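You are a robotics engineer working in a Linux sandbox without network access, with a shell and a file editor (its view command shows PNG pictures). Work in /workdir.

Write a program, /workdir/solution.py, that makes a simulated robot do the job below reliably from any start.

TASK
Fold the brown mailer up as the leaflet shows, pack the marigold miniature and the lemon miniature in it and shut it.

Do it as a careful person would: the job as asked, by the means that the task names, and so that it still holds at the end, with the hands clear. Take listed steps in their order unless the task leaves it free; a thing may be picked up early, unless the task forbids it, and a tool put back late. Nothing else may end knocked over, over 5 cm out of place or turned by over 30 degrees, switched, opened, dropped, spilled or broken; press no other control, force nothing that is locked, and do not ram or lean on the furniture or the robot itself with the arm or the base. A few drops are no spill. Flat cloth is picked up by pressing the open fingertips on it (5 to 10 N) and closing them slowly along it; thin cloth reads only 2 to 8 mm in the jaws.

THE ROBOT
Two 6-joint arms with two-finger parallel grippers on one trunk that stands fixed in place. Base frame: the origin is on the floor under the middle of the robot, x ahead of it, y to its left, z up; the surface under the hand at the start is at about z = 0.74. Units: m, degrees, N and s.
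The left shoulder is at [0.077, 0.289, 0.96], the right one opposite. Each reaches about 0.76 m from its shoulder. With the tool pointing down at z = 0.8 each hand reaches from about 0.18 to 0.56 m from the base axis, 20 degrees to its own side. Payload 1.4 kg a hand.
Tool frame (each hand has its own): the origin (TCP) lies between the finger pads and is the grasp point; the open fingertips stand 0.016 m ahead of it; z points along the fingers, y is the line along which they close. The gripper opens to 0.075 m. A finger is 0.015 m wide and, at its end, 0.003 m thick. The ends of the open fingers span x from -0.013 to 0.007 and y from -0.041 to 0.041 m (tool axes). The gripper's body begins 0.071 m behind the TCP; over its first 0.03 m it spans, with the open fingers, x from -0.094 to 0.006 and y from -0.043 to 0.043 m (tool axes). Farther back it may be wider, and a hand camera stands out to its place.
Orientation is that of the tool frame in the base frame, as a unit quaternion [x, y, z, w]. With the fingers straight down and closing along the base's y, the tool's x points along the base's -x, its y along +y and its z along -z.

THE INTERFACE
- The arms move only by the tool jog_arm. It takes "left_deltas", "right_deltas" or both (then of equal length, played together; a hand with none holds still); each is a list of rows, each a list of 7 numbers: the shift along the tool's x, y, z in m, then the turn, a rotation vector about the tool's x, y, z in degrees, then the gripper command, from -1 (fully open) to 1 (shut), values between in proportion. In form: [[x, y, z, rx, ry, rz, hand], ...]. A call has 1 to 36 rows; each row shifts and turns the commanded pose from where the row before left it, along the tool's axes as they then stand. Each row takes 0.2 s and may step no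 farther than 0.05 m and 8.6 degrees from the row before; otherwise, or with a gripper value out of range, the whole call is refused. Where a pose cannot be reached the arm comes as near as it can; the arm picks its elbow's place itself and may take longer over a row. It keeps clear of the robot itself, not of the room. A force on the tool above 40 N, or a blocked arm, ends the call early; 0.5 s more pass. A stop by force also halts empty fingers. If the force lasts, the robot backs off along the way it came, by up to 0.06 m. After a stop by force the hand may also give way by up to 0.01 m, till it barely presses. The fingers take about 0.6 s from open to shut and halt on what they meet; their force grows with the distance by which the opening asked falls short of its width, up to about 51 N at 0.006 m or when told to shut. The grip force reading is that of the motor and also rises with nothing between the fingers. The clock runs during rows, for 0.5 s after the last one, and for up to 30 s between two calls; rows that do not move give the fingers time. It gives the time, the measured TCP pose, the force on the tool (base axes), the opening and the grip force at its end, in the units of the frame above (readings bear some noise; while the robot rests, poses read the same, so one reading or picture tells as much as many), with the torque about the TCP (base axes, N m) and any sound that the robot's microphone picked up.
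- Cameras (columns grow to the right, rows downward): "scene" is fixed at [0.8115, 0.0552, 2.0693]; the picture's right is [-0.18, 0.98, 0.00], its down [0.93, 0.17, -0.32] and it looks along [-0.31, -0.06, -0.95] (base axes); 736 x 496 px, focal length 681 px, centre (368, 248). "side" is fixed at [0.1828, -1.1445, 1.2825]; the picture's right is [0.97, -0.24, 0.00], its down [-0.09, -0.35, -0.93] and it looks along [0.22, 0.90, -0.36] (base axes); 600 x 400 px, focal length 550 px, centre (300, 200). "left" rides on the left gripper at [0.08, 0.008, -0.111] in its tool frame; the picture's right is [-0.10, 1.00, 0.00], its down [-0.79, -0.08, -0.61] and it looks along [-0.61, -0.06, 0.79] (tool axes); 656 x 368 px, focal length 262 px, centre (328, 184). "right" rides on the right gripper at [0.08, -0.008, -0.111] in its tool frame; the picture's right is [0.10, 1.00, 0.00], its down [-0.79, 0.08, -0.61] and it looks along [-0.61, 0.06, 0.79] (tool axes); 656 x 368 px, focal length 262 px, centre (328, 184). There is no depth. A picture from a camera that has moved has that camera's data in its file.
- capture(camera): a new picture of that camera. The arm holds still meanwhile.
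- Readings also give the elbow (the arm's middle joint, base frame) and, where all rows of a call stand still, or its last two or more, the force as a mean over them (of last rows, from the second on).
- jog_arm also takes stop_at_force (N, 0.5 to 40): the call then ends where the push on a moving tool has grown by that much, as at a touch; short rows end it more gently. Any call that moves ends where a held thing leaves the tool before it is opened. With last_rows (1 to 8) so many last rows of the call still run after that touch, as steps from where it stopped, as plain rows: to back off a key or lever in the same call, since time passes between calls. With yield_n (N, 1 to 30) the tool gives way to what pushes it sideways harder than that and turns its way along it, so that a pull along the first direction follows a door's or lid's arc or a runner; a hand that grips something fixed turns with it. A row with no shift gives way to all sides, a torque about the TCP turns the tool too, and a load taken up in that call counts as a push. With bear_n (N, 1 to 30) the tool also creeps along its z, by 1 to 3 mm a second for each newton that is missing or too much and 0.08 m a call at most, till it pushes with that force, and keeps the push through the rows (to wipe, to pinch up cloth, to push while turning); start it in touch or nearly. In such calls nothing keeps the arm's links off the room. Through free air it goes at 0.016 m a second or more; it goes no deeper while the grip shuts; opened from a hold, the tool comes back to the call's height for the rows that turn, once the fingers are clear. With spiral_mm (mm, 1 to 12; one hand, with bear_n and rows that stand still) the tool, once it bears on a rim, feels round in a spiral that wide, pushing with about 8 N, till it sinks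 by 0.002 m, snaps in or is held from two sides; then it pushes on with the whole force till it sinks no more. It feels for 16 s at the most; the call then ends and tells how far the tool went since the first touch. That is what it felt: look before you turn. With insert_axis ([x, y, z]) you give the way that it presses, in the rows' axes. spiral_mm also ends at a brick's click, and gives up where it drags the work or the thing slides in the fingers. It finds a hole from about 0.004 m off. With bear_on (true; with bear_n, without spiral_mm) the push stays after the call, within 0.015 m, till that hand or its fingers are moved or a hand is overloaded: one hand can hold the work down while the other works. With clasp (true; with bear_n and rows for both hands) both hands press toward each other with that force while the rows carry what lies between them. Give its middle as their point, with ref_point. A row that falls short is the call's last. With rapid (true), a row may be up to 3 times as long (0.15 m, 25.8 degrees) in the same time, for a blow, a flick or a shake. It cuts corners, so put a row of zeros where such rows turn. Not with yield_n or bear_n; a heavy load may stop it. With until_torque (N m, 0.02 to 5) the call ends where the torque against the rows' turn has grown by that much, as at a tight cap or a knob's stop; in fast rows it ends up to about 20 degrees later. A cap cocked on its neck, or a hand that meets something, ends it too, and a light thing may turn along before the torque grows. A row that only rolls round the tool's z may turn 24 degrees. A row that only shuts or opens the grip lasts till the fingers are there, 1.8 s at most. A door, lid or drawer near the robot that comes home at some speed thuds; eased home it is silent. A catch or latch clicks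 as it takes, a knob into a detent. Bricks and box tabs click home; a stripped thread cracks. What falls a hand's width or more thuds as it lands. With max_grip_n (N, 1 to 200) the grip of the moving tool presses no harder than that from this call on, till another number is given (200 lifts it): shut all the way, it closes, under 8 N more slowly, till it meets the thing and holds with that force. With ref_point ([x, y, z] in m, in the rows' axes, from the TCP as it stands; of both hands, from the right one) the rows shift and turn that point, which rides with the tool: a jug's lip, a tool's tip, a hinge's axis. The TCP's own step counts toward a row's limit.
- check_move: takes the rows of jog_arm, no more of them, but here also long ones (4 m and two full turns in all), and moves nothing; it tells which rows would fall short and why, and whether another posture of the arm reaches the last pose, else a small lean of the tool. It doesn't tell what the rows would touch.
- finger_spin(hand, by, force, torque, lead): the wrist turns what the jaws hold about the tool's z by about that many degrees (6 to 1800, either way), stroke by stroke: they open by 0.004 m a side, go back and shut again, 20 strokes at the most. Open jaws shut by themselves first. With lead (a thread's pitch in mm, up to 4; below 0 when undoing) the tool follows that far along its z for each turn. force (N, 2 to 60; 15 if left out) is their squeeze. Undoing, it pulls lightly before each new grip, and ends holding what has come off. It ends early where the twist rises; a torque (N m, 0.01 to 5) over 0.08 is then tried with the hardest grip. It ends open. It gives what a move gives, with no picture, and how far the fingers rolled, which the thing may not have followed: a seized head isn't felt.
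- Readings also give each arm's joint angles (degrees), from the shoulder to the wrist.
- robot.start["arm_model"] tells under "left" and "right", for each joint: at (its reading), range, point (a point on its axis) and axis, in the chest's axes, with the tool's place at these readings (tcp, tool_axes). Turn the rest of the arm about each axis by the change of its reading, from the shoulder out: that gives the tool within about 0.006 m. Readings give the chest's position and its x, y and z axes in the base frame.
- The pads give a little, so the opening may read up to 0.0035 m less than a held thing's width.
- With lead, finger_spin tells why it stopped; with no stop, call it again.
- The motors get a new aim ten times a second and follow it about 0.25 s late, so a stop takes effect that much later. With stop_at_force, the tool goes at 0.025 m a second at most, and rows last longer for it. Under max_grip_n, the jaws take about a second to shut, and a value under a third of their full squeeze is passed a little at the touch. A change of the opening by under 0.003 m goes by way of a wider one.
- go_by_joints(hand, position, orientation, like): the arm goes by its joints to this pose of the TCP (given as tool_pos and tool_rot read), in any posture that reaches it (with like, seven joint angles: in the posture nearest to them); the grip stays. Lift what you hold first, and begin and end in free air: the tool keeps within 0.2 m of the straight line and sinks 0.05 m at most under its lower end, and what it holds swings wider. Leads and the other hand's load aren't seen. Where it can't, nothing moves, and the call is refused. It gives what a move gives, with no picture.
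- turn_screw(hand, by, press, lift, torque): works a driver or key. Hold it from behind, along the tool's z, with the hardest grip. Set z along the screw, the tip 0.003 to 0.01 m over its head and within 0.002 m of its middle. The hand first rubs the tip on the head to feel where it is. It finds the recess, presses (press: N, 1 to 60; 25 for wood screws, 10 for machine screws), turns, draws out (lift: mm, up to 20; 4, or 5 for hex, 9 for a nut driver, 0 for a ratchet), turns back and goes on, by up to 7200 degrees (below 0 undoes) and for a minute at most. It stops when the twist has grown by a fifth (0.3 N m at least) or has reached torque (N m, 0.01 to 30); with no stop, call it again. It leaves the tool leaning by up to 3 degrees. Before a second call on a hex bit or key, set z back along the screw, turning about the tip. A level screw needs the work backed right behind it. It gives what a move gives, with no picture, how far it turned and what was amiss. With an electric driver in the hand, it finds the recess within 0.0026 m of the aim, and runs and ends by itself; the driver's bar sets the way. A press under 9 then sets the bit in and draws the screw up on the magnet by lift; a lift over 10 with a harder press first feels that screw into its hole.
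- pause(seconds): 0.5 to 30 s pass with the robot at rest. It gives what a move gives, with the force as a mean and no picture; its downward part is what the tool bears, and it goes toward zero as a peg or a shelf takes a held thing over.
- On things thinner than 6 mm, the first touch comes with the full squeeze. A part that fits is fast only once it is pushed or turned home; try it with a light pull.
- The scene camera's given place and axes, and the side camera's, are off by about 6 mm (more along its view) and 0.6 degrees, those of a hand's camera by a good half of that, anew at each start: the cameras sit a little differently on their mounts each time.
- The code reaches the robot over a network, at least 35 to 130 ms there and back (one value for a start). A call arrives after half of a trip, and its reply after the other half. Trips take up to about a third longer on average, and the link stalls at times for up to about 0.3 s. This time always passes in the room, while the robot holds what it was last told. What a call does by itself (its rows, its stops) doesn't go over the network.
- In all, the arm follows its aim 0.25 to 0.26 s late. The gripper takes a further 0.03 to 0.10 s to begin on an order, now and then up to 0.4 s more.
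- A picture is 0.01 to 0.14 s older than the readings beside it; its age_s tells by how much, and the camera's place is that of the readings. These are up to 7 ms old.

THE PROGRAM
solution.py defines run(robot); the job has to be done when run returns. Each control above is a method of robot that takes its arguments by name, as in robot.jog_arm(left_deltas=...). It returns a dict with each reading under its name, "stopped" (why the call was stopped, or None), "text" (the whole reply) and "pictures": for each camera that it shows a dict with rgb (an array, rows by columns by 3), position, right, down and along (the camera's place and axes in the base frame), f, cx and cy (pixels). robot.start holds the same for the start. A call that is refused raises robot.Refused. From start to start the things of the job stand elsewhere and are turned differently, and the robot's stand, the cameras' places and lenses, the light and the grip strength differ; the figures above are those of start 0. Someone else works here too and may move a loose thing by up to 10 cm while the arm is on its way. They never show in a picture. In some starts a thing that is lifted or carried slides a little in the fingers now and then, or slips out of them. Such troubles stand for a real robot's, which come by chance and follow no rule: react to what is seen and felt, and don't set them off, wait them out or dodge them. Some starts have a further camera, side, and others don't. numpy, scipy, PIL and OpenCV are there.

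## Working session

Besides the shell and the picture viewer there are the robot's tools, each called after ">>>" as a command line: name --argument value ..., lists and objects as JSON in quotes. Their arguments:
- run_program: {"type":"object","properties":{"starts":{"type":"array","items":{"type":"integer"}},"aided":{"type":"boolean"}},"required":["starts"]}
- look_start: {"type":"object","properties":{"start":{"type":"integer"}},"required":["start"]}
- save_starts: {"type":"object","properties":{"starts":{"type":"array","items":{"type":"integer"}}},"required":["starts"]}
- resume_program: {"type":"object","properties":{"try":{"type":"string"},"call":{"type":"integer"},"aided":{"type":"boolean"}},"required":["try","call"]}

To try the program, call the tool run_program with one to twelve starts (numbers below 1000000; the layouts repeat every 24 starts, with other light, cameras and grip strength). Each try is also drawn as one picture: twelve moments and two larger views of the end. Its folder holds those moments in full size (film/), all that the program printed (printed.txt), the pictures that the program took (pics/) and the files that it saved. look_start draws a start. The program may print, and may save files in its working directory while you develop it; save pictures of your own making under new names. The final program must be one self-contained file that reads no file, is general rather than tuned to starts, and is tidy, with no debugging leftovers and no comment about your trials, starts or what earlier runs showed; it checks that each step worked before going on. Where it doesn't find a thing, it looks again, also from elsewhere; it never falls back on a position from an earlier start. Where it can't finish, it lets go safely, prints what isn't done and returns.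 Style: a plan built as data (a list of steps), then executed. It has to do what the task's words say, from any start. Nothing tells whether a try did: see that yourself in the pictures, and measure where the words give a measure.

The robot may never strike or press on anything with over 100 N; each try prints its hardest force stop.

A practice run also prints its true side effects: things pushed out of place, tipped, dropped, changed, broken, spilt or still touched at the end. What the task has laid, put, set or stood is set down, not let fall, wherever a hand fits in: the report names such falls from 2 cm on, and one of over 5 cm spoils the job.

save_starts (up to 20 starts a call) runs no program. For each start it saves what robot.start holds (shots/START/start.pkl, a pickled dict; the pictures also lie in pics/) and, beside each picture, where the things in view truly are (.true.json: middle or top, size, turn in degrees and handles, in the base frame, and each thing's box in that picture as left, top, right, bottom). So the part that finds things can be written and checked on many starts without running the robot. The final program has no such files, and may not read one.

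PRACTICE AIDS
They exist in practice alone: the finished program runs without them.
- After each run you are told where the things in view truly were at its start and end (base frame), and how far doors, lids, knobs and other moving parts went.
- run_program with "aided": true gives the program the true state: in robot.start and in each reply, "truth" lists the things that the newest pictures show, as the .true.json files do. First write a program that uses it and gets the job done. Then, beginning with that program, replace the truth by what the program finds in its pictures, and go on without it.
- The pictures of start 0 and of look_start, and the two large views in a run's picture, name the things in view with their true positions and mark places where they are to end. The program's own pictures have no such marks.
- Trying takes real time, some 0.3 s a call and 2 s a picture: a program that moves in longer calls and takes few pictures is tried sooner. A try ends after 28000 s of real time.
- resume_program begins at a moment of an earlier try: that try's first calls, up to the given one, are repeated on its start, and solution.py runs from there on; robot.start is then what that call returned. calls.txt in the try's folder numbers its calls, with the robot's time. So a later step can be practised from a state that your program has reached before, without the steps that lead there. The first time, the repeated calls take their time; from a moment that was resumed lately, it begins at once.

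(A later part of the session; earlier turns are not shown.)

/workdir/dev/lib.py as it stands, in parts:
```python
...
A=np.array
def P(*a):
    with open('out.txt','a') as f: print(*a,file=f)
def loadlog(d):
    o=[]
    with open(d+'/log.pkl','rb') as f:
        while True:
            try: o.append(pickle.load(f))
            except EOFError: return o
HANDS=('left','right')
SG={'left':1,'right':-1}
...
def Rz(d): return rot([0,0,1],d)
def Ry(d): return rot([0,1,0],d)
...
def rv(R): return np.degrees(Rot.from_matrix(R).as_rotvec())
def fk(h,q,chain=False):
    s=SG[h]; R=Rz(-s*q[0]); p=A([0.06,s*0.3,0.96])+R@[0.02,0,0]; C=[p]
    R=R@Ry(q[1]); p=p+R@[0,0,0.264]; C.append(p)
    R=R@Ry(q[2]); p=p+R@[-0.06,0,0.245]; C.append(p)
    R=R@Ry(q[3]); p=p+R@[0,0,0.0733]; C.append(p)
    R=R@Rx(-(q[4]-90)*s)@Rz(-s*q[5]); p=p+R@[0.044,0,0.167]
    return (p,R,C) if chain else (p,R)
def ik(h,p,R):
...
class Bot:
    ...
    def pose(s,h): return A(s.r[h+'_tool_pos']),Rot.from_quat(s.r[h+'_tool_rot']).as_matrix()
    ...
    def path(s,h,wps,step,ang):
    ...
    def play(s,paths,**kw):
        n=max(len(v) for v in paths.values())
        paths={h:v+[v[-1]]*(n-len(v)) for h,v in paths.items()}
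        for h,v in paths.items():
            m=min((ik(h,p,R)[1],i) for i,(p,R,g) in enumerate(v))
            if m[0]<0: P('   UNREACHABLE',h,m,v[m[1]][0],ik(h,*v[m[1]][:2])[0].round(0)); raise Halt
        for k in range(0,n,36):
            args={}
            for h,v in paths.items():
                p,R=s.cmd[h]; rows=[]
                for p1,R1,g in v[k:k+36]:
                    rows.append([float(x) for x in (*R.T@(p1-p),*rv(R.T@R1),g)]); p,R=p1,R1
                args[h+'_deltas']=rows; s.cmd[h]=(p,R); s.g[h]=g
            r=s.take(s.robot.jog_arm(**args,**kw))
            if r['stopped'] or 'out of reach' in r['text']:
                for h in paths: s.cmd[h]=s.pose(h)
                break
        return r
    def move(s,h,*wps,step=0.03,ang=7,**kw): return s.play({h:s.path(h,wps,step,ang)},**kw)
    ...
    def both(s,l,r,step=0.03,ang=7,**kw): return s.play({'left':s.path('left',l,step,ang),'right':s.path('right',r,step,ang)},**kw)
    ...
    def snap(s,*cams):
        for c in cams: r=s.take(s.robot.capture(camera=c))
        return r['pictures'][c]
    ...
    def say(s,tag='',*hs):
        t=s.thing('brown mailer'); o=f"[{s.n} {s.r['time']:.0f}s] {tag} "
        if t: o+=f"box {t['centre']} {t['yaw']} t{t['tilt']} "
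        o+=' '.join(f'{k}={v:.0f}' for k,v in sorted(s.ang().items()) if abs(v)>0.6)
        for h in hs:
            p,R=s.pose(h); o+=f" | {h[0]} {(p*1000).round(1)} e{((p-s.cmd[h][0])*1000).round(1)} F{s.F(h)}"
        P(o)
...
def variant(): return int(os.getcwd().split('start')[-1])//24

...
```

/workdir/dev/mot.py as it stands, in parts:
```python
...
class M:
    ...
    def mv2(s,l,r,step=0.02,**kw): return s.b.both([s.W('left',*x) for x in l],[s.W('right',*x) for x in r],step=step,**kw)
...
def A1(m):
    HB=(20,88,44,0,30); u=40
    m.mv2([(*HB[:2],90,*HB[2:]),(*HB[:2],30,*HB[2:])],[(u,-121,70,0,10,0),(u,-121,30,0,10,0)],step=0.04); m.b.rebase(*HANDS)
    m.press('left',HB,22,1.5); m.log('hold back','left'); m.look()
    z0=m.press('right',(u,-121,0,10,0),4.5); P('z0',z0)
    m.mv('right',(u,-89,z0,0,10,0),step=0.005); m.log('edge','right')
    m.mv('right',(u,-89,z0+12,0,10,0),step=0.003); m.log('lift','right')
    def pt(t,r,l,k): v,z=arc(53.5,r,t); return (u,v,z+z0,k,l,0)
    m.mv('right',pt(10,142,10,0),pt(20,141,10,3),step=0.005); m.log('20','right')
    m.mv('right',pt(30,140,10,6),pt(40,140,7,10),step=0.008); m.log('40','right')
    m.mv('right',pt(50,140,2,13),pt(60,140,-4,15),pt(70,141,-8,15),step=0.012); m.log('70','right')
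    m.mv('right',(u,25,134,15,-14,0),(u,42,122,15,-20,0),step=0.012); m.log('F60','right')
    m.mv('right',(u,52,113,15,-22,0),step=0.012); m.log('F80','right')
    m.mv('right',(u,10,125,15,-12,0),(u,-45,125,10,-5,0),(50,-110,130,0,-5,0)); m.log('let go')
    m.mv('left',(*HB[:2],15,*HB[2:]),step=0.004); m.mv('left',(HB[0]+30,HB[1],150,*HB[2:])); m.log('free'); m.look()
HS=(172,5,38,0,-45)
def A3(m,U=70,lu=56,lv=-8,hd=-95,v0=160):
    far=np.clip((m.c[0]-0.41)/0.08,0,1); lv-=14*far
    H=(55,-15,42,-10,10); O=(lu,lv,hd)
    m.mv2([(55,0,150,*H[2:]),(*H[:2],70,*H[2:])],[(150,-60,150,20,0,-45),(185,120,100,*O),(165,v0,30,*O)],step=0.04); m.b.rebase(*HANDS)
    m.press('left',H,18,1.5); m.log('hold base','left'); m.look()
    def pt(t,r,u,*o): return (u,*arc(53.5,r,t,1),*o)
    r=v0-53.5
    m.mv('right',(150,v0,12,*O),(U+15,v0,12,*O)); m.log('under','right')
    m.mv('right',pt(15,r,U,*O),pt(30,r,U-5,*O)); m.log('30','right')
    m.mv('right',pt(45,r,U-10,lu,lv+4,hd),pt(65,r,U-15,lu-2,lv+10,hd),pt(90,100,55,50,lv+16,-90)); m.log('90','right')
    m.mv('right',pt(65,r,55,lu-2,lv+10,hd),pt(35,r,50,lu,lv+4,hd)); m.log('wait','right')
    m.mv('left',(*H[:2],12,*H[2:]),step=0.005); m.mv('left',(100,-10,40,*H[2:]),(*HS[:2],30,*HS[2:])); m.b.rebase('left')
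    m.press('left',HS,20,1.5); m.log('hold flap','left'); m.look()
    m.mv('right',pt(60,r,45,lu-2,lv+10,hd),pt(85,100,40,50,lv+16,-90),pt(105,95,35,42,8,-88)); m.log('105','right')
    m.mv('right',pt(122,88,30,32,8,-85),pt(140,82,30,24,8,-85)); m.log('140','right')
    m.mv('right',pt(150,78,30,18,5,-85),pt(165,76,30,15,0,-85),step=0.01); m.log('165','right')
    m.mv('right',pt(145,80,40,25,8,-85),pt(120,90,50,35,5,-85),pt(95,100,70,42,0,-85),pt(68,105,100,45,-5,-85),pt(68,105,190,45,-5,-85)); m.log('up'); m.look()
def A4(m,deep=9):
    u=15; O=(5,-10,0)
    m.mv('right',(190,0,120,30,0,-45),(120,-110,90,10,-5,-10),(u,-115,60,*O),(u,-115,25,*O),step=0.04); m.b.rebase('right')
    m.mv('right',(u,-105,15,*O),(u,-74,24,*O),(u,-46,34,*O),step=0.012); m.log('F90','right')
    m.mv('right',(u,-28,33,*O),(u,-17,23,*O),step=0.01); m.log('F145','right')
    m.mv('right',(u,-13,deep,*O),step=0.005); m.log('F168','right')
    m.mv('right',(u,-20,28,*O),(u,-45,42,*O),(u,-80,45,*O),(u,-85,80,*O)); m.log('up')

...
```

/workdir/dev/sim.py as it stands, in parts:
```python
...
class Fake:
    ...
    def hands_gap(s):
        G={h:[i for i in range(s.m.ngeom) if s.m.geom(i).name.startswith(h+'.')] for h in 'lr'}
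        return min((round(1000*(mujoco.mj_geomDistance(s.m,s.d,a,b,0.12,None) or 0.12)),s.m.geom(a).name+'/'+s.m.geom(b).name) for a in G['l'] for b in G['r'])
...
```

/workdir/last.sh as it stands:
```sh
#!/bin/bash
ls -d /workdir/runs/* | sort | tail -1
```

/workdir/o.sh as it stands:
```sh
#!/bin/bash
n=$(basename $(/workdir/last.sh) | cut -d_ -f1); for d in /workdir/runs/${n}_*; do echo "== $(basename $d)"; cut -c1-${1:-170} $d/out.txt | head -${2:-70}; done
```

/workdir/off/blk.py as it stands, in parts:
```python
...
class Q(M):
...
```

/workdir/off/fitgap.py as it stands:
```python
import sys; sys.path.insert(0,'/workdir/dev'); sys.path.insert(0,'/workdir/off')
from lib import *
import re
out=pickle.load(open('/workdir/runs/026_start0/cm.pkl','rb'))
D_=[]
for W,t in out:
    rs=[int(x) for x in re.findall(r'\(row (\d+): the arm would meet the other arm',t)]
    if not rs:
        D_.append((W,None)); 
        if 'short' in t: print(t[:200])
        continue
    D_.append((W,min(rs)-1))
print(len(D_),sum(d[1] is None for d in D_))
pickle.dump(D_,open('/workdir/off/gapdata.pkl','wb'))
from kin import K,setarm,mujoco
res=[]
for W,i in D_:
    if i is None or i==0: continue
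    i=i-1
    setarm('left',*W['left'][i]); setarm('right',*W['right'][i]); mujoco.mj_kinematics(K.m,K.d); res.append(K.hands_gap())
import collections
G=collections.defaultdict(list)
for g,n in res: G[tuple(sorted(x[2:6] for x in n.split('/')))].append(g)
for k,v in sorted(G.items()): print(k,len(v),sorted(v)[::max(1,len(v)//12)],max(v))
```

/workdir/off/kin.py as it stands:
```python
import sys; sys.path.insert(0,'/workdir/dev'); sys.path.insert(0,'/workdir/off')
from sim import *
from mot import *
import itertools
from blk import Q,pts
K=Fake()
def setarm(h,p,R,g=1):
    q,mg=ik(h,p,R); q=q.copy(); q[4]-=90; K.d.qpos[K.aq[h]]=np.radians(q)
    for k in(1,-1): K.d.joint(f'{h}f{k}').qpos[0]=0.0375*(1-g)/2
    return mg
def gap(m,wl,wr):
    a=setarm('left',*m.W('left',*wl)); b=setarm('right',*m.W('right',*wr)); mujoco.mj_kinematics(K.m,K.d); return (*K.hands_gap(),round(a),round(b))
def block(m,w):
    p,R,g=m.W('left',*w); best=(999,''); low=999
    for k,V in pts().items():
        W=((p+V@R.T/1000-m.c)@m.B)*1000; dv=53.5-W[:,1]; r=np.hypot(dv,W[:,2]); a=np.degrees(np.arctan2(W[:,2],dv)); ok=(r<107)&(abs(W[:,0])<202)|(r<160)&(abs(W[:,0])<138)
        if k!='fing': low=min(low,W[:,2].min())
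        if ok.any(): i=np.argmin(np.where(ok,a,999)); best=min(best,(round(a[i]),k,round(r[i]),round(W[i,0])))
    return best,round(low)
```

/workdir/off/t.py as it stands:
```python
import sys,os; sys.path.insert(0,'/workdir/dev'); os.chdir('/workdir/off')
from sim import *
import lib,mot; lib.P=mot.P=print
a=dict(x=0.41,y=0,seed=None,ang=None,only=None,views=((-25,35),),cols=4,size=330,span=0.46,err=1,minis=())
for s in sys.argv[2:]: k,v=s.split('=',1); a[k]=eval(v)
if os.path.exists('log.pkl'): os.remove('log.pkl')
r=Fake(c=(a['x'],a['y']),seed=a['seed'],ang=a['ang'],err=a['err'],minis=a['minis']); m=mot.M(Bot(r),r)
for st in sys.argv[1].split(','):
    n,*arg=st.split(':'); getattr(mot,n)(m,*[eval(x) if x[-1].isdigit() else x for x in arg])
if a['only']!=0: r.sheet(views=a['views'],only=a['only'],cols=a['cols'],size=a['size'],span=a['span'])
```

```bash
cd /workdir; cat > off/fg3.py <<'E'
import sys; sys.path.insert(0,'/workdir/dev'); sys.path.insert(0,'/workdir/off')
from lib import *
import re,collections
out=pickle.load(open('/workdir/runs/026_start0/cm.pkl','rb'))
from kin import K,setarm,mujoco
print(collections.Counter(t[:60] if 'short' not in t else 'short' for W,t in out))
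n=0
for W,t in out[:24]:
    g=[]
    for i in range(0,34,3):
        setarm('left',*W['left'][i]); setarm('right',*W['right'][i]); mujoco.mj_kinematics(K.m,K.d); g.append(K.hands_gap())
    print([x[0] for x in g],min(g)[1],re.findall(r'(\w+) hand would fall short: row ([\d, ]+)',t))
E
python off/fg3.py
```

```text
Counter({'every row is in reach': 237, 'short': 113})
[120, 120, 120, 120, 100, 61, 24, -12, -23, -23, -50, -41] l.fore/r.j5 [('left', '25 ')]
[120, 120, 120, 120, 120, 117, 77, 38, -1, -28, -32, -37] l.motor/r.slab [('left', '31, 32 '), ('right', '30, 31 ')]
[120, 120, 120, 120, 118, 79, 40, 2, -37, -52, -46, -51] l.slab/r.fing-1 [('left', '24 ')]
[120, 120, 120, 120, 120, 103, 64, 28, -3, -29, -54, -56] l.j5/r.j5 [('left', '27, 28, 29 '), ('right', '28, 29 ')]
[120, 120, 91, 55, 30, 18, -11, -38, -57, -58, -38, -46] l.fore/r.j4 []
[120, 120, 120, 120, 116, 86, 59, 25, -8, -38, -54, -54] l.j5/r.fore []
[120, 120, 120, 120, 120, 120, 87, 51, 15, -21, -53, -51] l.fing-1/r.slab []
[120, 120, 120, 104, 67, 30, -2, -1, 13, 31, 38, 29] l.slab/r.j5 []
[120, 120, 120, 120, 120, 112, 72, 32, -5, -28, -46, -39] l.j5/r.fing-1 []
[120, 120, 120, 113, 77, 42, 11, -9, -12, -17, -4, 4] l.j5/r.fore [('left', '20 ')]
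[120, 120, 120, 120, 120, 116, 76, 36, -3, -29, -22, -49] l.slab/r.slab []
[120, 120, 120, 120, 120, 114, 76, 43, 17, -7, -7, 3] l.cam/r.motor []
[120, 120, 120, 120, 105, 65, 26, -14, -34, -43, -56, -52] l.motor/r.slab []
[120, 120, 120, 120, 119, 80, 41, 4, -4, -2, -3, 11] l.slab/r.slab []
[120, 120, 120, 120, 97, 66, 49, 24, 0, -20, -16, -28] l.cam/r.motor [('left', '26, 27, 28 '), ('right', '27, 28 ')]
[120, 120, 120, 120, 120, 97, 57, 16, -23, -27, -20, -35] l.stalk/r.j4 []
[120, 120, 120, 120, 120, 84, 45, 8, -24, -54, -50, -57] l.motor/r.motor [('left', '28 ')]
[120, 120, 120, 120, 120, 92, 56, 26, 14, 22, 14, -2] l.j5/r.j4 [('left', '31, 32, 33 '), ('right', '32, 33 ')]
[120, 120, 120, 120, 119, 83, 46, 10, -26, -40, -61, -64] l.j4/r.fore [('left', '22 ')]
[120, 120, 120, 120, 113, 77, 43, 6, -31, -47, -45, -52] l.j4/r.j5 [('left', '25 ')]
[120, 120, 120, 120, 89, 51, 11, -29, -44, -43, -38, -19] l.slab/r.slab [('left', '23, 24, 25 '), ('right', '24, 25 ')]
[120, 120, 120, 120, 106, 69, 35, 5, -8, -17, 4, 29] l.cam/r.j5 []
[120, 120, 120, 120, 120, 100, 70, 36, 4, -26, -35, -26] l.cam/r.slab []
[120, 120, 120, 120, 120, 102, 71, 35, 11, 8, -14, -12] l.slab/r.slab []
```

```bash
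cd /workdir; cat > solution.py <<'E'
import sys; sys.path.insert(0,'/workdir/dev')
from mot import *
class FB:
    def box(s): return A([0.41,0,0.74+0.10]),Rz(-90)
@guard
def run(robot):
    b=Bot(robot); b.both([([0.33,0.3,0.97],D,1)],[([0.3,-0.5,0.97],D,1)])
    m=M(FB()); m.c[2]=0.78; rng=np.random.default_rng(variant()); out=[]
    def rows(h,ps):
        p,R=b.cmd[h]; o=[]
        for p1,R1 in ps: o.append([float(x) for x in (*R.T@(p1-p),*rv(R.T@R1),1)]); p,R=p1,R1
        return o
    def rw(): return (0,rng.uniform(-100,100),rng.uniform(0,100)*(rng.random()<0.5),rng.uniform(-10,50),rng.uniform(-25,10),rng.uniform(-130,40))
    for k in range(22):
        while True:
            wl=(rng.uniform(-20,40),*rw()[1:]); L=m.W('left',*wl)
            if min(ik('left',*x[:2])[1] for x in b.path('left',[L],0.04,8))>6: break
        b.move('left',L,step=0.04,ang=8); Lp=b.pose('left')
        for j in range(12):
            while True:
                w=rw(); ps=[m.W('right',u,*w[1:])[:2] for u in np.linspace(200,-64,34)]
                if min(ik('right',*p)[1] for p in ps[::4]+ps[-1:])>4: break
            r=robot.check_move(right_deltas=rows('right',ps)); out.append(({'left':[Lp]*34,'right':ps},r['text']))
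    pickle.dump(out,open('cm.pkl','wb')); P(len(out))
E
```

```text
(no output)
```

>>> run_program --starts '[0]' --aided true

```text
start 0: the program ran to its end; ended at 95 s after 287 calls; force stops 0; side effects: none; picture: runs/027_start0/film.png
truly, at the start (base frame, m): brown mailer middle [0.407, 0.022, 0.741], turned -76.0 degrees; marigold miniature middle [0.483, 0.322, 0.748], turned -43.0 degrees; brown mailer inside top [0.411, 0.023, 0.742], turned -76.0 degrees; lemon miniature middle [0.482, -0.346, 0.748], turned 129.0 degrees; brown mailer left front ear middle [0.304, 0.111, 0.741], turned to -0.0 degrees (shut 90.0, open 0.0); brown mailer left outer wall middle [0.379, 0.136, 0.741], turned to -0.0 degrees (shut 90.0, open 0.0); brown mailer left wall top middle [0.372, 0.165, 0.741], turned to 0.0 degrees (shut 90.0, open 0.0); brown mailer left inner wall middle [0.365, 0.193, 0.741], turned to 0.0 degrees (shut 90.0, open 0.0); brown mailer front wall middle [0.329, 0.002, 0.741], turned to 0.0 degrees (shut 90.0, open 0.0); brown mailer left back ear middle [0.457, 0.149, 0.741], turned to 0.0 degrees (shut 90.0, open 0.0); brown mailer back wall middle [0.485, 0.041, 0.741], turned to -0.0 degrees (shut 90.0, open 0.0); brown mailer right front ear middle [0.358, -0.106, 0.741], turned to -0.0 degrees (shut 90.0, open 0.0); brown mailer left lid wing middle [0.539, 0.16, 0.741], turned to 0.0 degrees (shut 90.0, open 0.0); brown mailer right outer wall middle [0.436, -0.093, 0.741], turned to -0.0 degrees (shut 90.0, open 0.0); brown mailer lid middle [0.562, 0.061, 0.741], turned to -0.0 degrees (shut 90.0, open 0.0); brown mailer right wall top middle [0.443, -0.121, 0.741], turned to 0.0 degrees (shut 90.0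, open 0.0)
truly, at the end (base frame, m): brown mailer middle [0.407, 0.022, 0.741], turned -76.0 degrees; marigold miniature middle [0.483, 0.322, 0.748], turned -43.0 degrees; brown mailer inside top [0.411, 0.023, 0.742], turned -76.0 degrees; lemon miniature middle [0.482, -0.346, 0.748], turned 129.0 degrees; brown mailer back wall middle [0.485, 0.041, 0.741], turned to -0.0 degrees (shut 90.0, open 0.0); brown mailer lid middle [0.562, 0.061, 0.741], turned to -0.0 degrees (shut 90.0, open 0.0); brown mailer right back ear middle [0.511, -0.067, 0.741], turned to 0.0 degrees (shut 90.0, open 0.0); brown mailer right lid wing middle [0.589, -0.038, 0.741], turned to 0.0 degrees (shut 90.0, open 0.0); brown mailer right outer wall middle [0.436, -0.093, 0.741], turned to -0.0 degrees (shut 90.0, open 0.0); brown mailer left back ear middle [0.457, 0.149, 0.741], turned to 0.0 degrees (shut 90.0, open 0.0); brown mailer tuck flap middle [0.636, 0.079, 0.741], turned to -0.0 degrees (shut 90.0, open 0.0); brown mailer left lid wing middle [0.539, 0.16, 0.741], turned to 0.0 degrees (shut 90.0, open 0.0); brown mailer right wall top middle [0.443, -0.121, 0.741], turned to 0.0 degrees (shut 90.0, open 0.0); brown mailer left outer wall middle [0.379, 0.136, 0.741], turned to -0.0 degrees (shut 90.0, open 0.0); brown mailer right inner wall middle [0.45, -0.149, 0.741], turned to 0.0 degrees (shut 90.0, open 0.0); brown mailer front wall middle [0.329, 0.002, 0.741], turned to 0.0 degrees (shut 90.0, open 0.0)
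truly, parts that move: brown mailer left front ear turns from 90 (shut) to 0 (open) degrees: -0 at the start, -0 to -0 on the way, -0 at the end; brown mailer left outer wall turns from 90 (shut) to 0 (open) degrees: -0 at the start, -0 to -0 on the way, -0 at the end; brown mailer left wall top turns from 90 (shut) to 0 (open) degrees: 0 at the start, 0 to 0 on the way, 0 at the end; brown mailer left inner wall turns from 90 (shut) to 0 (open) degrees: 0 at the start, 0 to 0 on the way, 0 at the end; brown mailer front wall turns from 90 (shut) to 0 (open) degrees: 0 at the start, 0 to 0 on the way, 0 at the end; brown mailer left back ear turns from 90 (shut) to 0 (open) degrees: 0 at the start, 0 to 0 on the way, 0 at the end; brown mailer back wall turns from 90 (shut) to 0 (open) degrees: -0 at the start, -0 to -0 on the way, -0 at the end; brown mailer right front ear turns from 90 (shut) to 0 (open) degrees: -0 at the start, -0 to -0 on the way, -0 at the end
```

```bash
cd /workdir; ./o.sh 300 10; sed -i 's/026_start0/027_start0/' off/fitgap.py off/fitgap2.py; python off/fitgap.py | cut -c1-200 | tail -30; python off/fitgap2.py
```

```text
== 027_start0
264
264 80
('cam', 'fing') 1 [11] 11
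('cam', 'moto') 3 [-30, -29, -17] -17
('cam', 'slab') 7 [-31, -24, -9, -8, -1, -1, 4] 4
('cam', 'stal') 1 [-4] -4
('fing', 'fing') 2 [-30, 22] 22
('fing', 'j5') 1 [23] 23
('fing', 'slab') 69 [-52, -40, -34, -28, -23, -21, -17, -15, -12, -10, -3, -2, 9, 16] 31
('fing', 'stal') 1 [-17] -17
('fore', 'j5') 3 [21, 35, 66] 66
('fore', 'uppe') 1 [33] 33
('j4', 'slab') 1 [18] 18
('j5', 'moto') 1 [14] 14
('j5', 'slab') 17 [-1, 3, 4, 6, 7, 8, 10, 11, 12, 13, 13, 14, 16, 19, 20, 26, 29] 29
('moto', 'slab') 3 [-7, 26, 31] 31
('slab', 'slab') 73 [-50, -40, -33, -22, -20, -13, -10, -7, -3, 2, 7, 11, 31] 31
(2095, 2, 5, 3) 184
2649 [ 0.068  0.037  0.07   0.037 -0.003  0.053  0.112  0.009  0.023] 52 90
2613 [ 0.071 -0.05   0.07   0.021 -0.006  0.019  0.082  0.017  0.04 ] 54 95
2754 [ 0.07   0.01   0.069  0.022 -0.01   0.055  0.09   0.001  0.031] 56 92
2561 [0.044 0.073 0.07  0.007 0.005 0.021 0.085 0.017 0.038] 47 98
2586 [ 0.032  0.074  0.068  0.031 -0.014  0.048  0.089  0.012  0.034] 48 91
2518 [ 0.043  0.073  0.069  0.087  0.019  0.037  0.041 -0.     0.049] 47 93
2864 [ 0.043  0.073  0.07   0.044 -0.021 -0.005  0.123 -0.013  0.012] 47 91
2562 [0.044 0.073 0.07  0.083 0.016 0.039 0.014 0.001 0.002] 47 95
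```

```bash
cd /workdir; cat > off/fitgap2.py <<'E'
import sys; sys.path.insert(0,'/workdir/dev')
from lib import *
from scipy.optimize import minimize
D_=pickle.load(open('/workdir/off/gapdata.pkl','rb'))
out=pickle.load(open('/workdir/runs/027_start0/cm.pkl','rb'))
def ch(h,p,R):
    q,_=ik(h,p,R); p,R,C=fk(h,q,True); s=SG[h]; R3=Rz(-s*q[0])@Ry(q[1]+q[2]); R4=R3@Ry(q[3])
    return np.array([np.c_[R3,C[2]],np.c_[R4,C[3]],np.c_[R,p]])
X=[];Y=[]
for (W,i),(_,t) in zip(D_,out):
    if "robot's body" in t or i==0: continue
    idx=range(0,34,3) if i is None else [j for j in(i-6,i-3,i-1,i) if j>=0]
    for j in idx: X.append([ch(h,*W[h][j]) for h in HANDS]); Y.append(1 if j==i else -1)
X=A(X);Y=A(Y); print(X.shape,(Y>0).sum())
S=[(0,0,0,-.12,.04),(0,0,0,-.06,.04),(0,0,0,0,.05),(1,0,0,0,.045),(1,-.05,0,0,.04),(1,0.04,0,0,.03),(2,-.044,0,-.12,.04),(2,-.044,0,-.08,.03),(2,-.02,0,-.04,.015),(2,0,0,0,.005),(2,.07,0,-.12,.005)]
L=A([s[0] for s in S]); a0=A([s[1:] for s in S])
def fg(a,k=400):
    a=a.reshape(-1,4); T=[X[:,h][:,L] for h in(0,1)]; Pp=[np.einsum('nsij,sj->nsi',t[...,:3],a[:,:3])+t[...,3] for t in T]
    d=Pp[0][:,:,None]-Pp[1][:,None]; n=np.linalg.norm(d,axis=3); g=n-a[:,3][:,None]-a[:,3][None]; mn=g.min((1,2)); w=np.exp(-k*(g-mn[:,None,None])); w/=w.sum((1,2),keepdims=True); G=(w*g).sum((1,2))
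    z=Y*G/0.003; wt=np.where(Y>0,1.5,1); l=(wt*np.logaddexp(0,z)).sum(); dl=wt*Y/0.003/(1+np.exp(-np.clip(z,-50,50))); u=d/n[...,None]*(w*dl[:,None,None])[...,None]
    gr=np.zeros_like(a); gr[:,:3]=np.einsum('nsij,nsi->sj',T[0][...,:3],u.sum(2))-np.einsum('nsij,nsi->sj',T[1][...,:3],u.sum(1)); ww=w*dl[:,None,None]; gr[:,3]=-ww.sum((0,2))-ww.sum((0,1))
    return l+3000*((a-a0)**2).sum(),(gr+6000*(a-a0)).ravel(),mn
a=a0.ravel().copy(); mo=v=0
for it in range(1500):
    l,g,mn=fg(a); mo=.9*mo+.1*g; v=.99*v+.01*g*g; a-=(0.001 if it<1000 else 0.0003)*mo/(np.sqrt(v/(1-.99**(it+1)))+1e-9)
print(l,((mn>.005)&(Y>0)).sum(),((mn<-.005)&(Y<0)).sum(),np.sort(mn[Y>0])[-8:]); print(np.c_[L,a.reshape(-1,4)*1000].round())
np.save('/workdir/off/sph.npy',np.c_[L,a.reshape(-1,4)])
E
python off/fitgap2.py
```

```text
(1695, 2, 3, 3, 4) 184
434.8231080351027 25 26 [0.0157 0.0158 0.0164 0.0166 0.0226 0.0245 0.0249 0.0257]
[[   0.   11.  -15. -170.   56.]
 [   0.   -2.    2.  -51.   37.]
 [   0.  -10.   -1.   17.   48.]
 [   1.   -5.    1.   11.   33.]
 [   1.  -73.   -6.    7.   32.]
 [   1.   23.    2.  -21.   30.]
 [   2.  -33.   -6. -109.   34.]
 [   2.  -69.   14.  -94.   19.]
 [   2.  -42.   -7.  -31.    9.]
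 [   2.  -19.  -24.   33.    7.]
 [   2.   61.  -14. -146.    1.]]
```

```bash
cd /workdir; cat >> off/kin.py <<'E'
SP=np.load('/workdir/off/sph.npy')
def spheres(h,p,R):
    q,_=ik(h,p,R); p,R,C=fk(h,q,True); s=SG[h]; R3=Rz(-s*q[0])@Ry(q[1]+q[2]); R4=R3@Ry(q[3]); T=[(R3,C[2]),(R4,C[3]),(R,p)]
    return A([T[int(x[0])][0]@x[1:4]+T[int(x[0])][1] for x in SP])
def sgap(m,wl,wr):
    a=spheres('left',*m.W('left',*wl)[:2]); b=spheres('right',*m.W('right',*wr)[:2]); g=np.linalg.norm(a[:,None]-b[None],axis=2)-SP[:,4][:,None]-SP[:,4][None]
    return round(1000*g.min()),tuple(int(x) for x in np.unravel_index(g.argmin(),g.shape))
E
cat off/k1.py | head -30; cat off/blk.py | head -30
cat > off/k2.py <<'E'
from kin import *
m=Q(0.41)
for wl,wr in (((20,88,30,44,0,30),(40,-121,30,0,10,0)),((20,88,90,44,0,30),(40,-121,70,0,10,0)),((15,88,0,38,-10,-60),(30,-121,0,0,10,0)),((15,88,0,38,-10,-60),(30,52,113,15,-22,0))): print(gap(m,wl,wr),sgap(m,wl,wr))
E
cd off; python k2.py
```

```text
from kin import *
out=[]
for hu,lu,lv,hd,u,rh,rl in itertools.product((20,),(38,44,50),(-12,-4,4),(0,20,35),(30,45),(-30,0),(0,15)):
    res=[]
    for x in(0.38,0.47):
        m=Q(x); H=(hu,88,0,lu,lv,hd)
        for v,z,l,k in((-107,0,10,0),(-97,55,10,.3),(-69,103,7,.7),(-25,135,-4,1),(17,130,-18,1),(35,110,-22,1)): res.append(gap(m,H,(u,v,z,rl*k,l,rh)))
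    b,low=block(m,H); out.append((min(r[0] for r in res),(hu,lu,lv,hd,u,rh,rl),min(r[2] for r in res),min(r[3] for r in res),b,low))
for o in sorted([o for o in out if o[5]>12 and min(o[2:4])>5],reverse=True)[:25]: print(o)
import sys; sys.path.insert(0,'/workdir/dev')
from mot import *
import itertools
def pts():
    P={}
    P['slab']=A([[x,y,z] for x in np.linspace(-94,6,6) for y in np.linspace(-43,43,5) for z in(-71,-101)])
    P['motor']=A([[-44+33*np.cos(a),33*np.sin(a),z] for a in np.arange(12)*.52 for z in(-105,-140,-180)])
    P['cam']=A([[x,y,z] for x in(74,98) for y in(-4,20) for z in(-107,-131)])
    P['fing']=A([[x0*t+(-7)*(1-t) if x0<0 else 6,y,16-87*t] for t in np.linspace(.2,1,5) for x0 in(-90,6) for y in(-7,7)])
    return P
class Q(M):
    def __init__(s,x): s.c=A([x,0,0.74]); s.B=Rz(-90)
if __name__=='__main__':
  for x in(0.38,0.47):
    m=Q(x)
    for u,v,lu,lv,hd in itertools.product((20,),(88,),(38,50),(-10,-22,-32),(0,30,55)):
        p,R,g=m.W('left',u,v,0,lu,lv,hd); best=(999,'')
        low=999
        for k,V in pts().items():
            W=((p+V@R.T/1000-m.c)@m.B)*1000; dv=53.5-W[:,1]; r=np.hypot(dv,W[:,2]); a=np.degrees(np.arctan2(W[:,2],dv)); ok=(r<107)&(abs(W[:,0])<202)|(r<160)&(abs(W[:,0])<138)
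            if k!='fing': low=min(low,W[:,2].min())
            if ok.any(): i=np.argmin(np.where(ok,a,999)); best=min(best,(round(a[i]),k,round(r[i]),round(W[i,0])))
        print(x,(u,v,lu,lv,hd),'margin',round(ik('left',p,R)[1]),'low',round(low),best)
(46, 'l.slab/r.j5', 29, 37) (49, (5, 4))
(35, 'l.slab/r.j5', 29, 30) (49, (6, 4))
(79, 'l.cam/r.slab', 58, 41) (56, (0, 2))
(55, 'l.fore/r.slab', 58, 60) (44, (6, 9))
```

```bash
cd /workdir/off; cat > k2.py <<'E'
from kin import *
L=loadlog('/workdir/runs/025_start3')
for e in L[:6]+L[19:21]:
    ps={h:(A(e[h+'_tool_pos']),Rot.from_quat(e[h+'_tool_rot']).as_matrix()) for h in HANDS}
    for h in HANDS: setarm(h,*ps[h])
    mujoco.mj_kinematics(K.m,K.d)
    a=spheres('left',*ps['left']); b=spheres('right',*ps['right']); g=np.linalg.norm(a[:,None]-b[None],axis=2)-SP[:,4][:,None]-SP[:,4][None]
    print(e['n'],K.hands_gap(),g.min().round(3),[ps[h][0].round(3) for h in HANDS],e['left_joint angles'],e['right_joint angles'],ik('left',*ps['left'])[0].round())
E
python k2.py
```

```text
Traceback (most recent call last):
  File "/workdir/off/k2.py", line 4, in <module>
    ps={h:(A(e[h+'_tool_pos']),Rot.from_quat(e[h+'_tool_rot']).as_matrix()) for h in HANDS}
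             ~^^^^^^^^^^^^^^^
KeyError: 'left_tool_pos'
```

```bash
cd /workdir/off; sed -i "s/^for e in L\[:6\]+L\[19:21\]:/for e in [e for e in L[:7]+L[19:22] if 'left_tool_pos' in e and 'right_tool_pos' in e]:/" k2.py; python k2.py; python -c "
import sys; sys.path.insert(0,'/workdir/dev')
from lib import *
for e in loadlog('/workdir/runs/025_start3')[:4]: print(e.keys())"
```

```text
53 (4, 'l.slab/r.j5') 0.005 [array([0.446, 0.065, 0.824]), array([ 0.348, -0.064,  0.823])] [29.9, 37.8, 0.0, 90.1, 32.6, 81.6, -17.5] [38.3, 41.6, 0.0, 84.6, 56.7, 85.5, -8.0] [ 30.  38.  90.  33.  82. -17.]
54 (3, 'l.slab/r.j5') 0.005 [array([0.449, 0.063, 0.823]), array([ 0.348, -0.064,  0.823])] [29.8, 37.7, 0.0, 90.9, 31.0, 80.6, -20.2] [38.3, 41.6, 0.0, 84.6, 56.7, 85.5, -8.3] [ 30.  38.  91.  31.  81. -20.]
55 (3, 'l.slab/r.j5') 0.005 [array([0.45 , 0.062, 0.823]), array([ 0.348, -0.064,  0.823])] [29.8, 37.7, 0.0, 90.9, 30.8, 80.5, -20.4] [38.3, 41.6, 0.0, 84.6, 56.7, 85.5, -8.3] [ 30.  38.  91.  31.  81. -20.]
56 (3, 'l.slab/r.j5') 0.005 [array([0.45 , 0.062, 0.823]), array([ 0.348, -0.064,  0.823])] [29.8, 37.7, 0.0, 90.9, 30.8, 80.5, -20.4] [38.3, 41.6, 0.0, 84.7, 56.7, 85.5, -8.3] [ 30.  38.  91.  31.  81. -20.]
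57 (3, 'l.slab/r.j5') 0.005 [array([0.45 , 0.062, 0.824]), array([ 0.348, -0.064,  0.823])] [29.8, 37.7, 0.0, 90.9, 30.8, 80.5, -20.4] [38.3, 41.6, 0.0, 84.7, 56.7, 85.5, -8.3] [ 30.  38.  91.  31.  81. -20.]
58 (3, 'l.slab/r.j5') 0.005 [array([0.45 , 0.062, 0.824]), array([ 0.348, -0.064,  0.823])] [29.8, 37.6, 0.0, 90.9, 30.8, 80.5, -20.4] [38.3, 41.6, 0.0, 84.7, 56.7, 85.5, -8.3] [ 30.  38.  91.  31.  81. -20.]
71 (3, 'l.slab/r.j5') 0.007 [array([0.45 , 0.062, 0.824]), array([ 0.346, -0.064,  0.823])] [29.8, 37.6, 0.0, 90.9, 30.8, 80.5, -20.4] [38.5, 41.4, 0.0, 85.1, 56.6, 85.5, -8.7] [ 30.  38.  91.  31.  80. -20.]
72 (3, 'l.slab/r.j5') 0.007 [array([0.45 , 0.062, 0.824]), array([ 0.346, -0.064,  0.823])] [29.8, 37.6, 0.0, 90.9, 30.8, 80.5, -20.4] [38.5, 41.3, 0.0, 85.1, 56.6, 85.5, -8.7] [ 30.  38.  91.  31.  80. -20.]
73 (3, 'l.slab/r.j5') 0.007 [array([0.45 , 0.062, 0.824]), array([ 0.346, -0.064,  0.823])] [29.8, 37.6, 0.0, 90.9, 30.8, 80.5, -20.4] [38.5, 41.3, 0.0, 85.1, 56.6, 85.5, -8.7] [ 30.  38.  91.  31.  80. -20.]
dict_keys(['stopped', 'taken', 'truth', 'cmd', 'n', 'g'])
dict_keys(['stopped', 'time', 'left_tool_pos', 'left_tool_rot', 'left_ft_force', 'left_wrist_torque', 'left_opening', 'left_grasp_force', 'left_joint angles', 'left_elbow', 'right_tool_pos', 'right_tool_rot', 'right_ft_force', 'right_wrist_torque', 'right_opening', 'right_grasp_force', 'right_joint angles', 'right_elbow', 'right hand out of reach, approached as far as the arm can', "left joints allow a turn about the tool's z of", "right joints allow a turn about the tool's z of", 'chest position', 'chest axes', 'truth', 'cmd', 'n', 'g'])
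dict_keys(['stopped', 'time', 'left_tool_pos', 'left_tool_rot', 'left_ft_force', 'left_wrist_torque', 'left_opening', 'left_grasp_force', 'left_joint angles', 'left_elbow', 'left hand out of reach, approached as far as the arm can', 'right_tool_pos', 'right_tool_rot', 'right_ft_force', 'right_wrist_torque', 'right_opening', 'right_grasp_force', 'right_joint angles', 'right_elbow', "left joints allow a turn about the tool's z of", 'chest position', 'chest axes', 'truth', 'cmd', 'n', 'g'])
dict_keys(['stopped', 'time', 'left_tool_pos', 'left_tool_rot', 'left_ft_force', 'left_wrist_torque', 'left_opening', 'left_grasp_force', 'left_joint angles', 'left_elbow', 'left hand out of reach, approached as far as the arm can', 'right_tool_pos', 'right_tool_rot', 'right_ft_force', 'right_wrist_torque', 'right_opening', 'right_grasp_force', 'right_joint angles', 'right_elbow', "left joints allow a turn about the tool's z of", 'chest position', 'chest axes', 'truth', 'cmd', 'n', 'g'])
```

```bash
cd /workdir
python - <<'E'
import re
s=open('dev/lib.py').read()
s=s.replace("""            if r['stopped'] or 'out of reach' in r['text']:
""","""            if 'out of reach' in r['text']: raise Halt
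            if r['stopped']:
""")
open('dev/lib.py','w').write(s)
s=open('dev/mot.py').read()
s=s.replace("m.mv2([(*HB[:2],90,*HB[2:]),(*HB[:2],30,*HB[2:])],[(u,-121,70,0,10,0),(u,-121,30,0,10,0)],step=0.04)","m.mv2([(130,70,110,*HB[2:]),(*HB[:2],60,*HB[2:]),(*HB[:2],30,*HB[2:])],[(150,-110,110,0,10,0),(u,-121,60,0,10,0),(u,-121,30,0,10,0)],step=0.04)")
s=s.replace("def A3(m,U=70,lu=56,lv=-8,","def A3(m,U=70,lu=56,lv=-14,")
s=s.replace("m.mv2([(55,0,150,*H[2:]),(*H[:2],70,*H[2:])],[(150,-60,150,20,0,-45),","m.mv2([(90,30,150,*H[2:]),(*H[:2],70,*H[2:])],[(150,-60,150,20,0,-45),")
open('dev/mot.py','w').write(s)
E
python off/t.py A1 only=0 | cut -c1-220; python off/t.py A3,A4 "ang={'B':25,'F':35}" only=0 | cut -c1-220
cat > solution.py <<'E'
import sys; sys.path.insert(0,'/workdir/dev')
from mot import *
@guard
def run(robot):
    b=Bot(robot,('020_start3',51)); b.snap('scene'); m=M(b); b.say('start')
    A1(m); m.cam='side'; A3(m); A4(m)
E
```

```text
[10 12s] hold back:  | box 1 1 -0 t0 e[10  8 22] F[-6 -5 21]  l.f:B=20 | gap33 lim(12, 'l', 10, 32, 95, 42, 46, -106)
z0 -3
[16 17s] edge:  | box 0 1 0 t0 e[ -1 -19   3] F[  3 -10   6]  l.f:B=20 r.f:table=11 r.f:F=5 | gap32 lim(38, 'r')
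[17 19s] lift: B=2 F=2 | box 1 1 0 t2 e[ -2 -18  -1] F[ 0 -7 -1]  r.f:table=4 r.f:F=8 l.f:B=15 | gap30 lim(37, 'r')
[18 21s] 20:  | box 1 1 0 t0 e[-1  0 -1] F[-1  0 -1]  r.f:F=6 l.f:B=14 | gap31 lim(33, 'r')
[19 23s] 40:  | box 1 1 0 t0 e[ 0 -2 -1] F[-3  2  0]  l.f:B=14 | gap30 lim(30, 'r')
[20 25s] 70:  | box 1 1 0 t0 e[-1 -3 -1] F[ 0 -1  0]  l.f:B=14 | gap63 lim(33, 'r')
[21 26s] F60:  | box 1 1 0 t0 e[ 0 -1 -1] F[-2  2  1]  l.f:B=14 | gap46 lim(43, 'r')
[22 27s] F80:  | box 1 1 0 t0 e[-1 -2  0] F[0 0 2]  l.f:B=14 | gap36 lim(58, 'r')
[23 29s] let go:  | box 1 1 0 t0  l.f:B=14 | gap36 lim(33, 'r')
[25 33s] free:  | box -3 -3 0 t0  l.f:B=13 | gap73 lim(25, 'l')
[4 8s] hold base: B=22 F=35 | box 1 -2 0 t0 e[2 1 8] F[-9 -8 22]  l.f:base=22 | gap120 lim(15, 'l', -9, 3, 103, 73, 90, -9)
[5 9s] under: B=26 F=35 | box 0 3 1 t0 e[ 7  3 -3] F[4 3 0]  l.f:base=23 r.f:rw=4 | gap120 lim(32, 'r')
[6 10s] 30: B=47 F=35 L=4 lo=2 rw=14 | box -4 11 6 t2 e[ 8  4 -5] F[ 3  6 -2]  l.f:base=16 r.f:rw=4 | gap120 lim(36, 'r')
[7 12s] 90: B=96 F=35 L=6 rw=20 | box -3 9 5 t0 e[ 3  7 -1] F[ 1  5 -1]  l.f:base=15 r.f:rw=6 r.f:L=2 | gap120 lim(36, 'r')
[8 14s] wait: B=60 F=35 L=4 rw=23 | box -3 9 5 t0 e[-1  2  4] F[ 1 -3  4]  l.f:base=8 r.f:L=3 r.f:rw=1 r.slab:rw=3 | gap118 lim(36, 'r')
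[17 23s] hold flap: B=52 F=35 rw=22 | box -8 -7 1 t0 e[ 6  1 16] F[-4 -1 20]  l.f:base=7 r.slab:rw=2 r.f:rw=0 l.f:li=19 | gap120 lim(44, 'l')
[18 25s] 105: B=102 F=35 L=4 lbe=-2 lo=2 rw=20 | box 0 -4 -1 t3 e[ 4  8 -2] F[ 2  1 -1]  r.f:rw=2 l.f:li=19 r.f:L=3 | gap120 lim(37, 'r')
[19 27s] 140: B=137 F=35 L=4 rw=20 | box 0 -5 -2 t0 e[-1  4  2] F[1 1 3]  r.f:L=3 l.f:li=18 | gap120 lim(40, 'r')
[20 28s] 165: B=152 F=25 L=28 lbe=-5 rbe=-5 rw=15 | box 0 -5 -2 t0 e[-1  1  7] F[ 2  2 12]  r.f:L=11 l.f:li=17 | gap120 lim(41, 'r')
[21 32s] up: B=80 F=35 L=13 rw=20 | box 0 -5 -2 t0  r.f:L=7 l.f:li=17 | gap120 lim(35, 'r')
[23 37s] F90: B=80 F=87 L=13 rw=20 | box 0 5 2 t0 e[-4 -9 -2] F[ 3 -6  0]  l.f:li=17 r.f:F=9 | gap106 lim(35, 'r')
[24 39s] F145: B=80 F=132 L=13 rw=20 | box 1 8 3 t0 e[ -4 -11   1] F[ 1 -6  5]  r.f:F=6 l.f:li=16 | gap88 lim(53, 'r')
[25 40s] F168: B=80 F=150 L=13 lfe=-4 rfe=-4 rw=20 | box 1 8 3 t0 e[-5 -9  7] F[ 2 -8 15]  r.f:F=16 l.f:li=16 | gap84 lim(54, 'r')
[26 42s] up: B=80 F=80 L=13 rw=20 | box 1 11 4 t0  r.f:F=16 l.f:li=16 | gap84 lim(49, 'r')
```

>>> resume_program --try "020_start3" --call 51 --aided true

```text
start 3: the program ran to its end; ended at 178 s after 68 calls; force stops 0; side effects: mailer left inner is still touched; picture: runs/028_start3/film.png
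truly, at the start (base frame, m): brown mailer middle [0.482, -0.013, 0.741], turned 46.0 degrees; marigold miniature middle [0.438, 0.36, 0.748], turned -165.0 degrees; brown mailer inside top [0.479, -0.011, 0.742], turned 46.0 degrees; lemon miniature middle [0.501, -0.237, 0.748], turned -95.0 degrees; brown mailer tuck flap middle [0.312, 0.15, 0.741], turned to -0.0 degrees (shut 90.0, open 0.0); brown mailer lid middle [0.367, 0.097, 0.741], turned to -0.0 degrees (shut 90.0, open 0.0); brown mailer left lid wing middle [0.295, 0.025, 0.741], turned to 0.0 degrees (shut 90.0, open 0.0); brown mailer right lid wing middle [0.437, 0.173, 0.741], turned to 0.0 degrees (shut 90.0, open 0.0); brown mailer back wall middle [0.424, 0.043, 0.741], turned to -0.0 degrees (shut 90.0, open 0.0); brown mailer left back ear middle [0.348, -0.039, 0.741], turned to 0.0 degrees (shut 90.0, open 0.0); brown mailer right back ear middle [0.503, 0.122, 0.741], turned to 0.0 degrees (shut 90.0, open 0.0); brown mailer left outer wall middle [0.401, -0.098, 0.741], turned to -0.0 degrees (shut 90.0, open 0.0); brown mailer right outer wall middle [0.564, 0.072, 0.741], turned to -0.0 degrees (shut 90.0, open 0.0); brown mailer left wall top middle [0.38, -0.12, 0.741], turned to 0.0 degrees (shut 90.0, open 0.0); brown mailer right wall top middle [0.584, 0.093, 0.741], turned to 0.0 degrees (shut 90.0, open 0.0); brown mailer left inner wall middle [0.36, -0.14, 0.741], turned to 0.0 degrees (shut 90.0, open 0.0)
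truly, at the end (base frame, m): brown mailer middle [0.434, -0.034, 0.741], turned -86.0 degrees; marigold miniature middle [0.438, 0.36, 0.748], turned -165.0 degrees; brown mailer inside top [0.438, -0.033, 0.742], turned -86.0 degrees; lemon miniature middle [0.516, -0.257, 0.748], turned -82.0 degrees; brown mailer left inner wall middle [0.421, 0.142, 0.741], turned to 0.2 degrees (shut 90.0, open 0.0); brown mailer left wall top middle [0.423, 0.113, 0.741], turned to -0.1 degrees (shut 90.0, open 0.0); brown mailer left outer wall middle [0.426, 0.084, 0.741], turned to -0.0 degrees (shut 90.0, open 0.0); brown mailer front wall middle [0.354, -0.04, 0.741], turned to 0.3 degrees (shut 90.0, open 0.0); brown mailer left front ear middle [0.347, 0.072, 0.741], turned to 0.1 degrees (shut 90.0, open 0.0); brown mailer left back ear middle [0.505, 0.083, 0.741], turned to 0.3 degrees (shut 90.0, open 0.0); brown mailer right front ear middle [0.364, -0.151, 0.741], turned to 0.3 degrees (shut 90.0, open 0.0); brown mailer right outer wall middle [0.443, -0.151, 0.741], turned to 0.1 degrees (shut 90.0, open 0.0); brown mailer right wall top middle [0.445, -0.181, 0.741], turned to 0.7 degrees (shut 90.0, open 0.0); brown mailer left lid wing middle [0.588, 0.08, 0.741], turned to 0.3 degrees (shut 90.0, open 0.0); brown mailer back wall middle [0.515, -0.028, 0.741], turned to -0.0 degrees (shut 90.0, open 0.0); brown mailer right inner wall middle [0.447, -0.209, 0.742], turned to 0.7 degrees (shut 90.0, open 0.0)
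truly, parts that move: brown mailer tuck flap turns from 90 (shut) to 0 (open) degrees: -0 at the start, -0 to 0.3 on the way, 0.3 at the end; brown mailer lid turns from 90 (shut) to 0 (open) degrees: -0 at the start, -0 to 4.8 on the way, 0 at the end; brown mailer left lid wing turns from 90 (shut) to 0 (open) degrees: 0 at the start, 0 to 0.3 on the way, 0.3 at the end; brown mailer right lid wing turns from 90 (shut) to 0 (open) degrees: 0 at the start, 0 to 0.7 on the way, 0.2 at the end; brown mailer back wall turns from 90 (shut) to 0 (open) degrees: -0 at the start, -0.5 to 8.5 on the way, -0 at the end; brown mailer left back ear turns from 90 (shut) to 0 (open) degrees: 0 at the start, 0 to 0.4 on the way, 0.3 at the end; brown mailer right back ear turns from 90 (shut) to 0 (open) degrees: 0 at the start, 0 to 0.5 on the way, 0.5 at the end; brown mailer left outer wall turns from 90 (shut) to 0 (open) degrees: -0 at the start, -0 to 0.1 on the way, -0 at the end
```

```bash
cd /workdir; ./o.sh 200 40
```

```text
== 028_start3
[52 94s] start box [0.41, -0.001, 0.741] -89.0 t0 
[62 107s] hold back:  | box 7 7 0 t0 e[27 18 32] F[-1 -5 19]
z0 -1
[67 112s] edge:  | box 0 0 1 t0 e[  2 -20   2] F[  3 -11   3]
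[68 114s] lift:  | box 1 1 1 t2 e[  2 -18  -3] F[-1 -3 -3]
[69 116s] 20: B=8 F=4 L=5 | box 2 3 1 t13 e[  4 -21   0] F[-4 -1 -2]
[70 118s] 40:  | box 2 2 2 t0 e[ 0 -4 -3] F[-5  7 -2]
[71 120s] 70:  | box 2 2 2 t0 e[ 1 -5 -5] F[ 0  0 -4]
[72 122s] F60:  | box 2 2 2 t0 e[ 2 -7 -6] F[-4  6  0]
[73 122s] F80:  | box 2 2 2 t0 e[ 0 -5 -2] F[ 1 -2  2]
[74 125s] let go:  | box 2 2 2 t0
[76 130s] free:  | box 4 -6 3 t0
[84 140s] hold base:  | box 15 14 -1 t0 e[12  9 13] F[-8 -7 20] #
[86 142s] under:  | box 0 2 1 t0 e[-1 -2 -2] F[ 1 13 -5] #
[88 144s] 30:  | box 0 2 1 t0 e[-1  0 -1] F[ 1 11 -3] #
[90 146s] 90:  | box 0 2 1 t0 e[-3  4  1] F[ 0  9 -2] #
[92 148s] wait:  | box 0 2 1 t0 e[0 0 0] F[ -1 -11   2] #
[101 158s] hold flap:  | box 7 8 1 t0 e[ 4 -8 13] F[-8 -1 20] #
[103 160s] 105:  | box 0 0 0 t0 e[-4  4  1] F[ 0 11 -2] #
[105 161s] 140:  | box 0 0 0 t0 e[-3 -1  2] F[-2 10 -3] #
[107 163s] 165:  | box 0 0 0 t0 e[-1 -3  1] F[-2  8 -3] #
[109 167s] up:  | box 0 0 0 t0 #
[112 173s] F90:  | box 1 -0 0 t0 e[-1  7  2] F[ 3 -6  2] #
[114 174s] F145:  | box 1 -0 0 t0 e[0 5 2] F[ 4 -6  2] #
[116 176s] F168:  | box 1 -0 0 t0 e[1 3 3] F[ 3 -3  3] #
[118 178s] up:  | box 1 -0 0 t0 #
```

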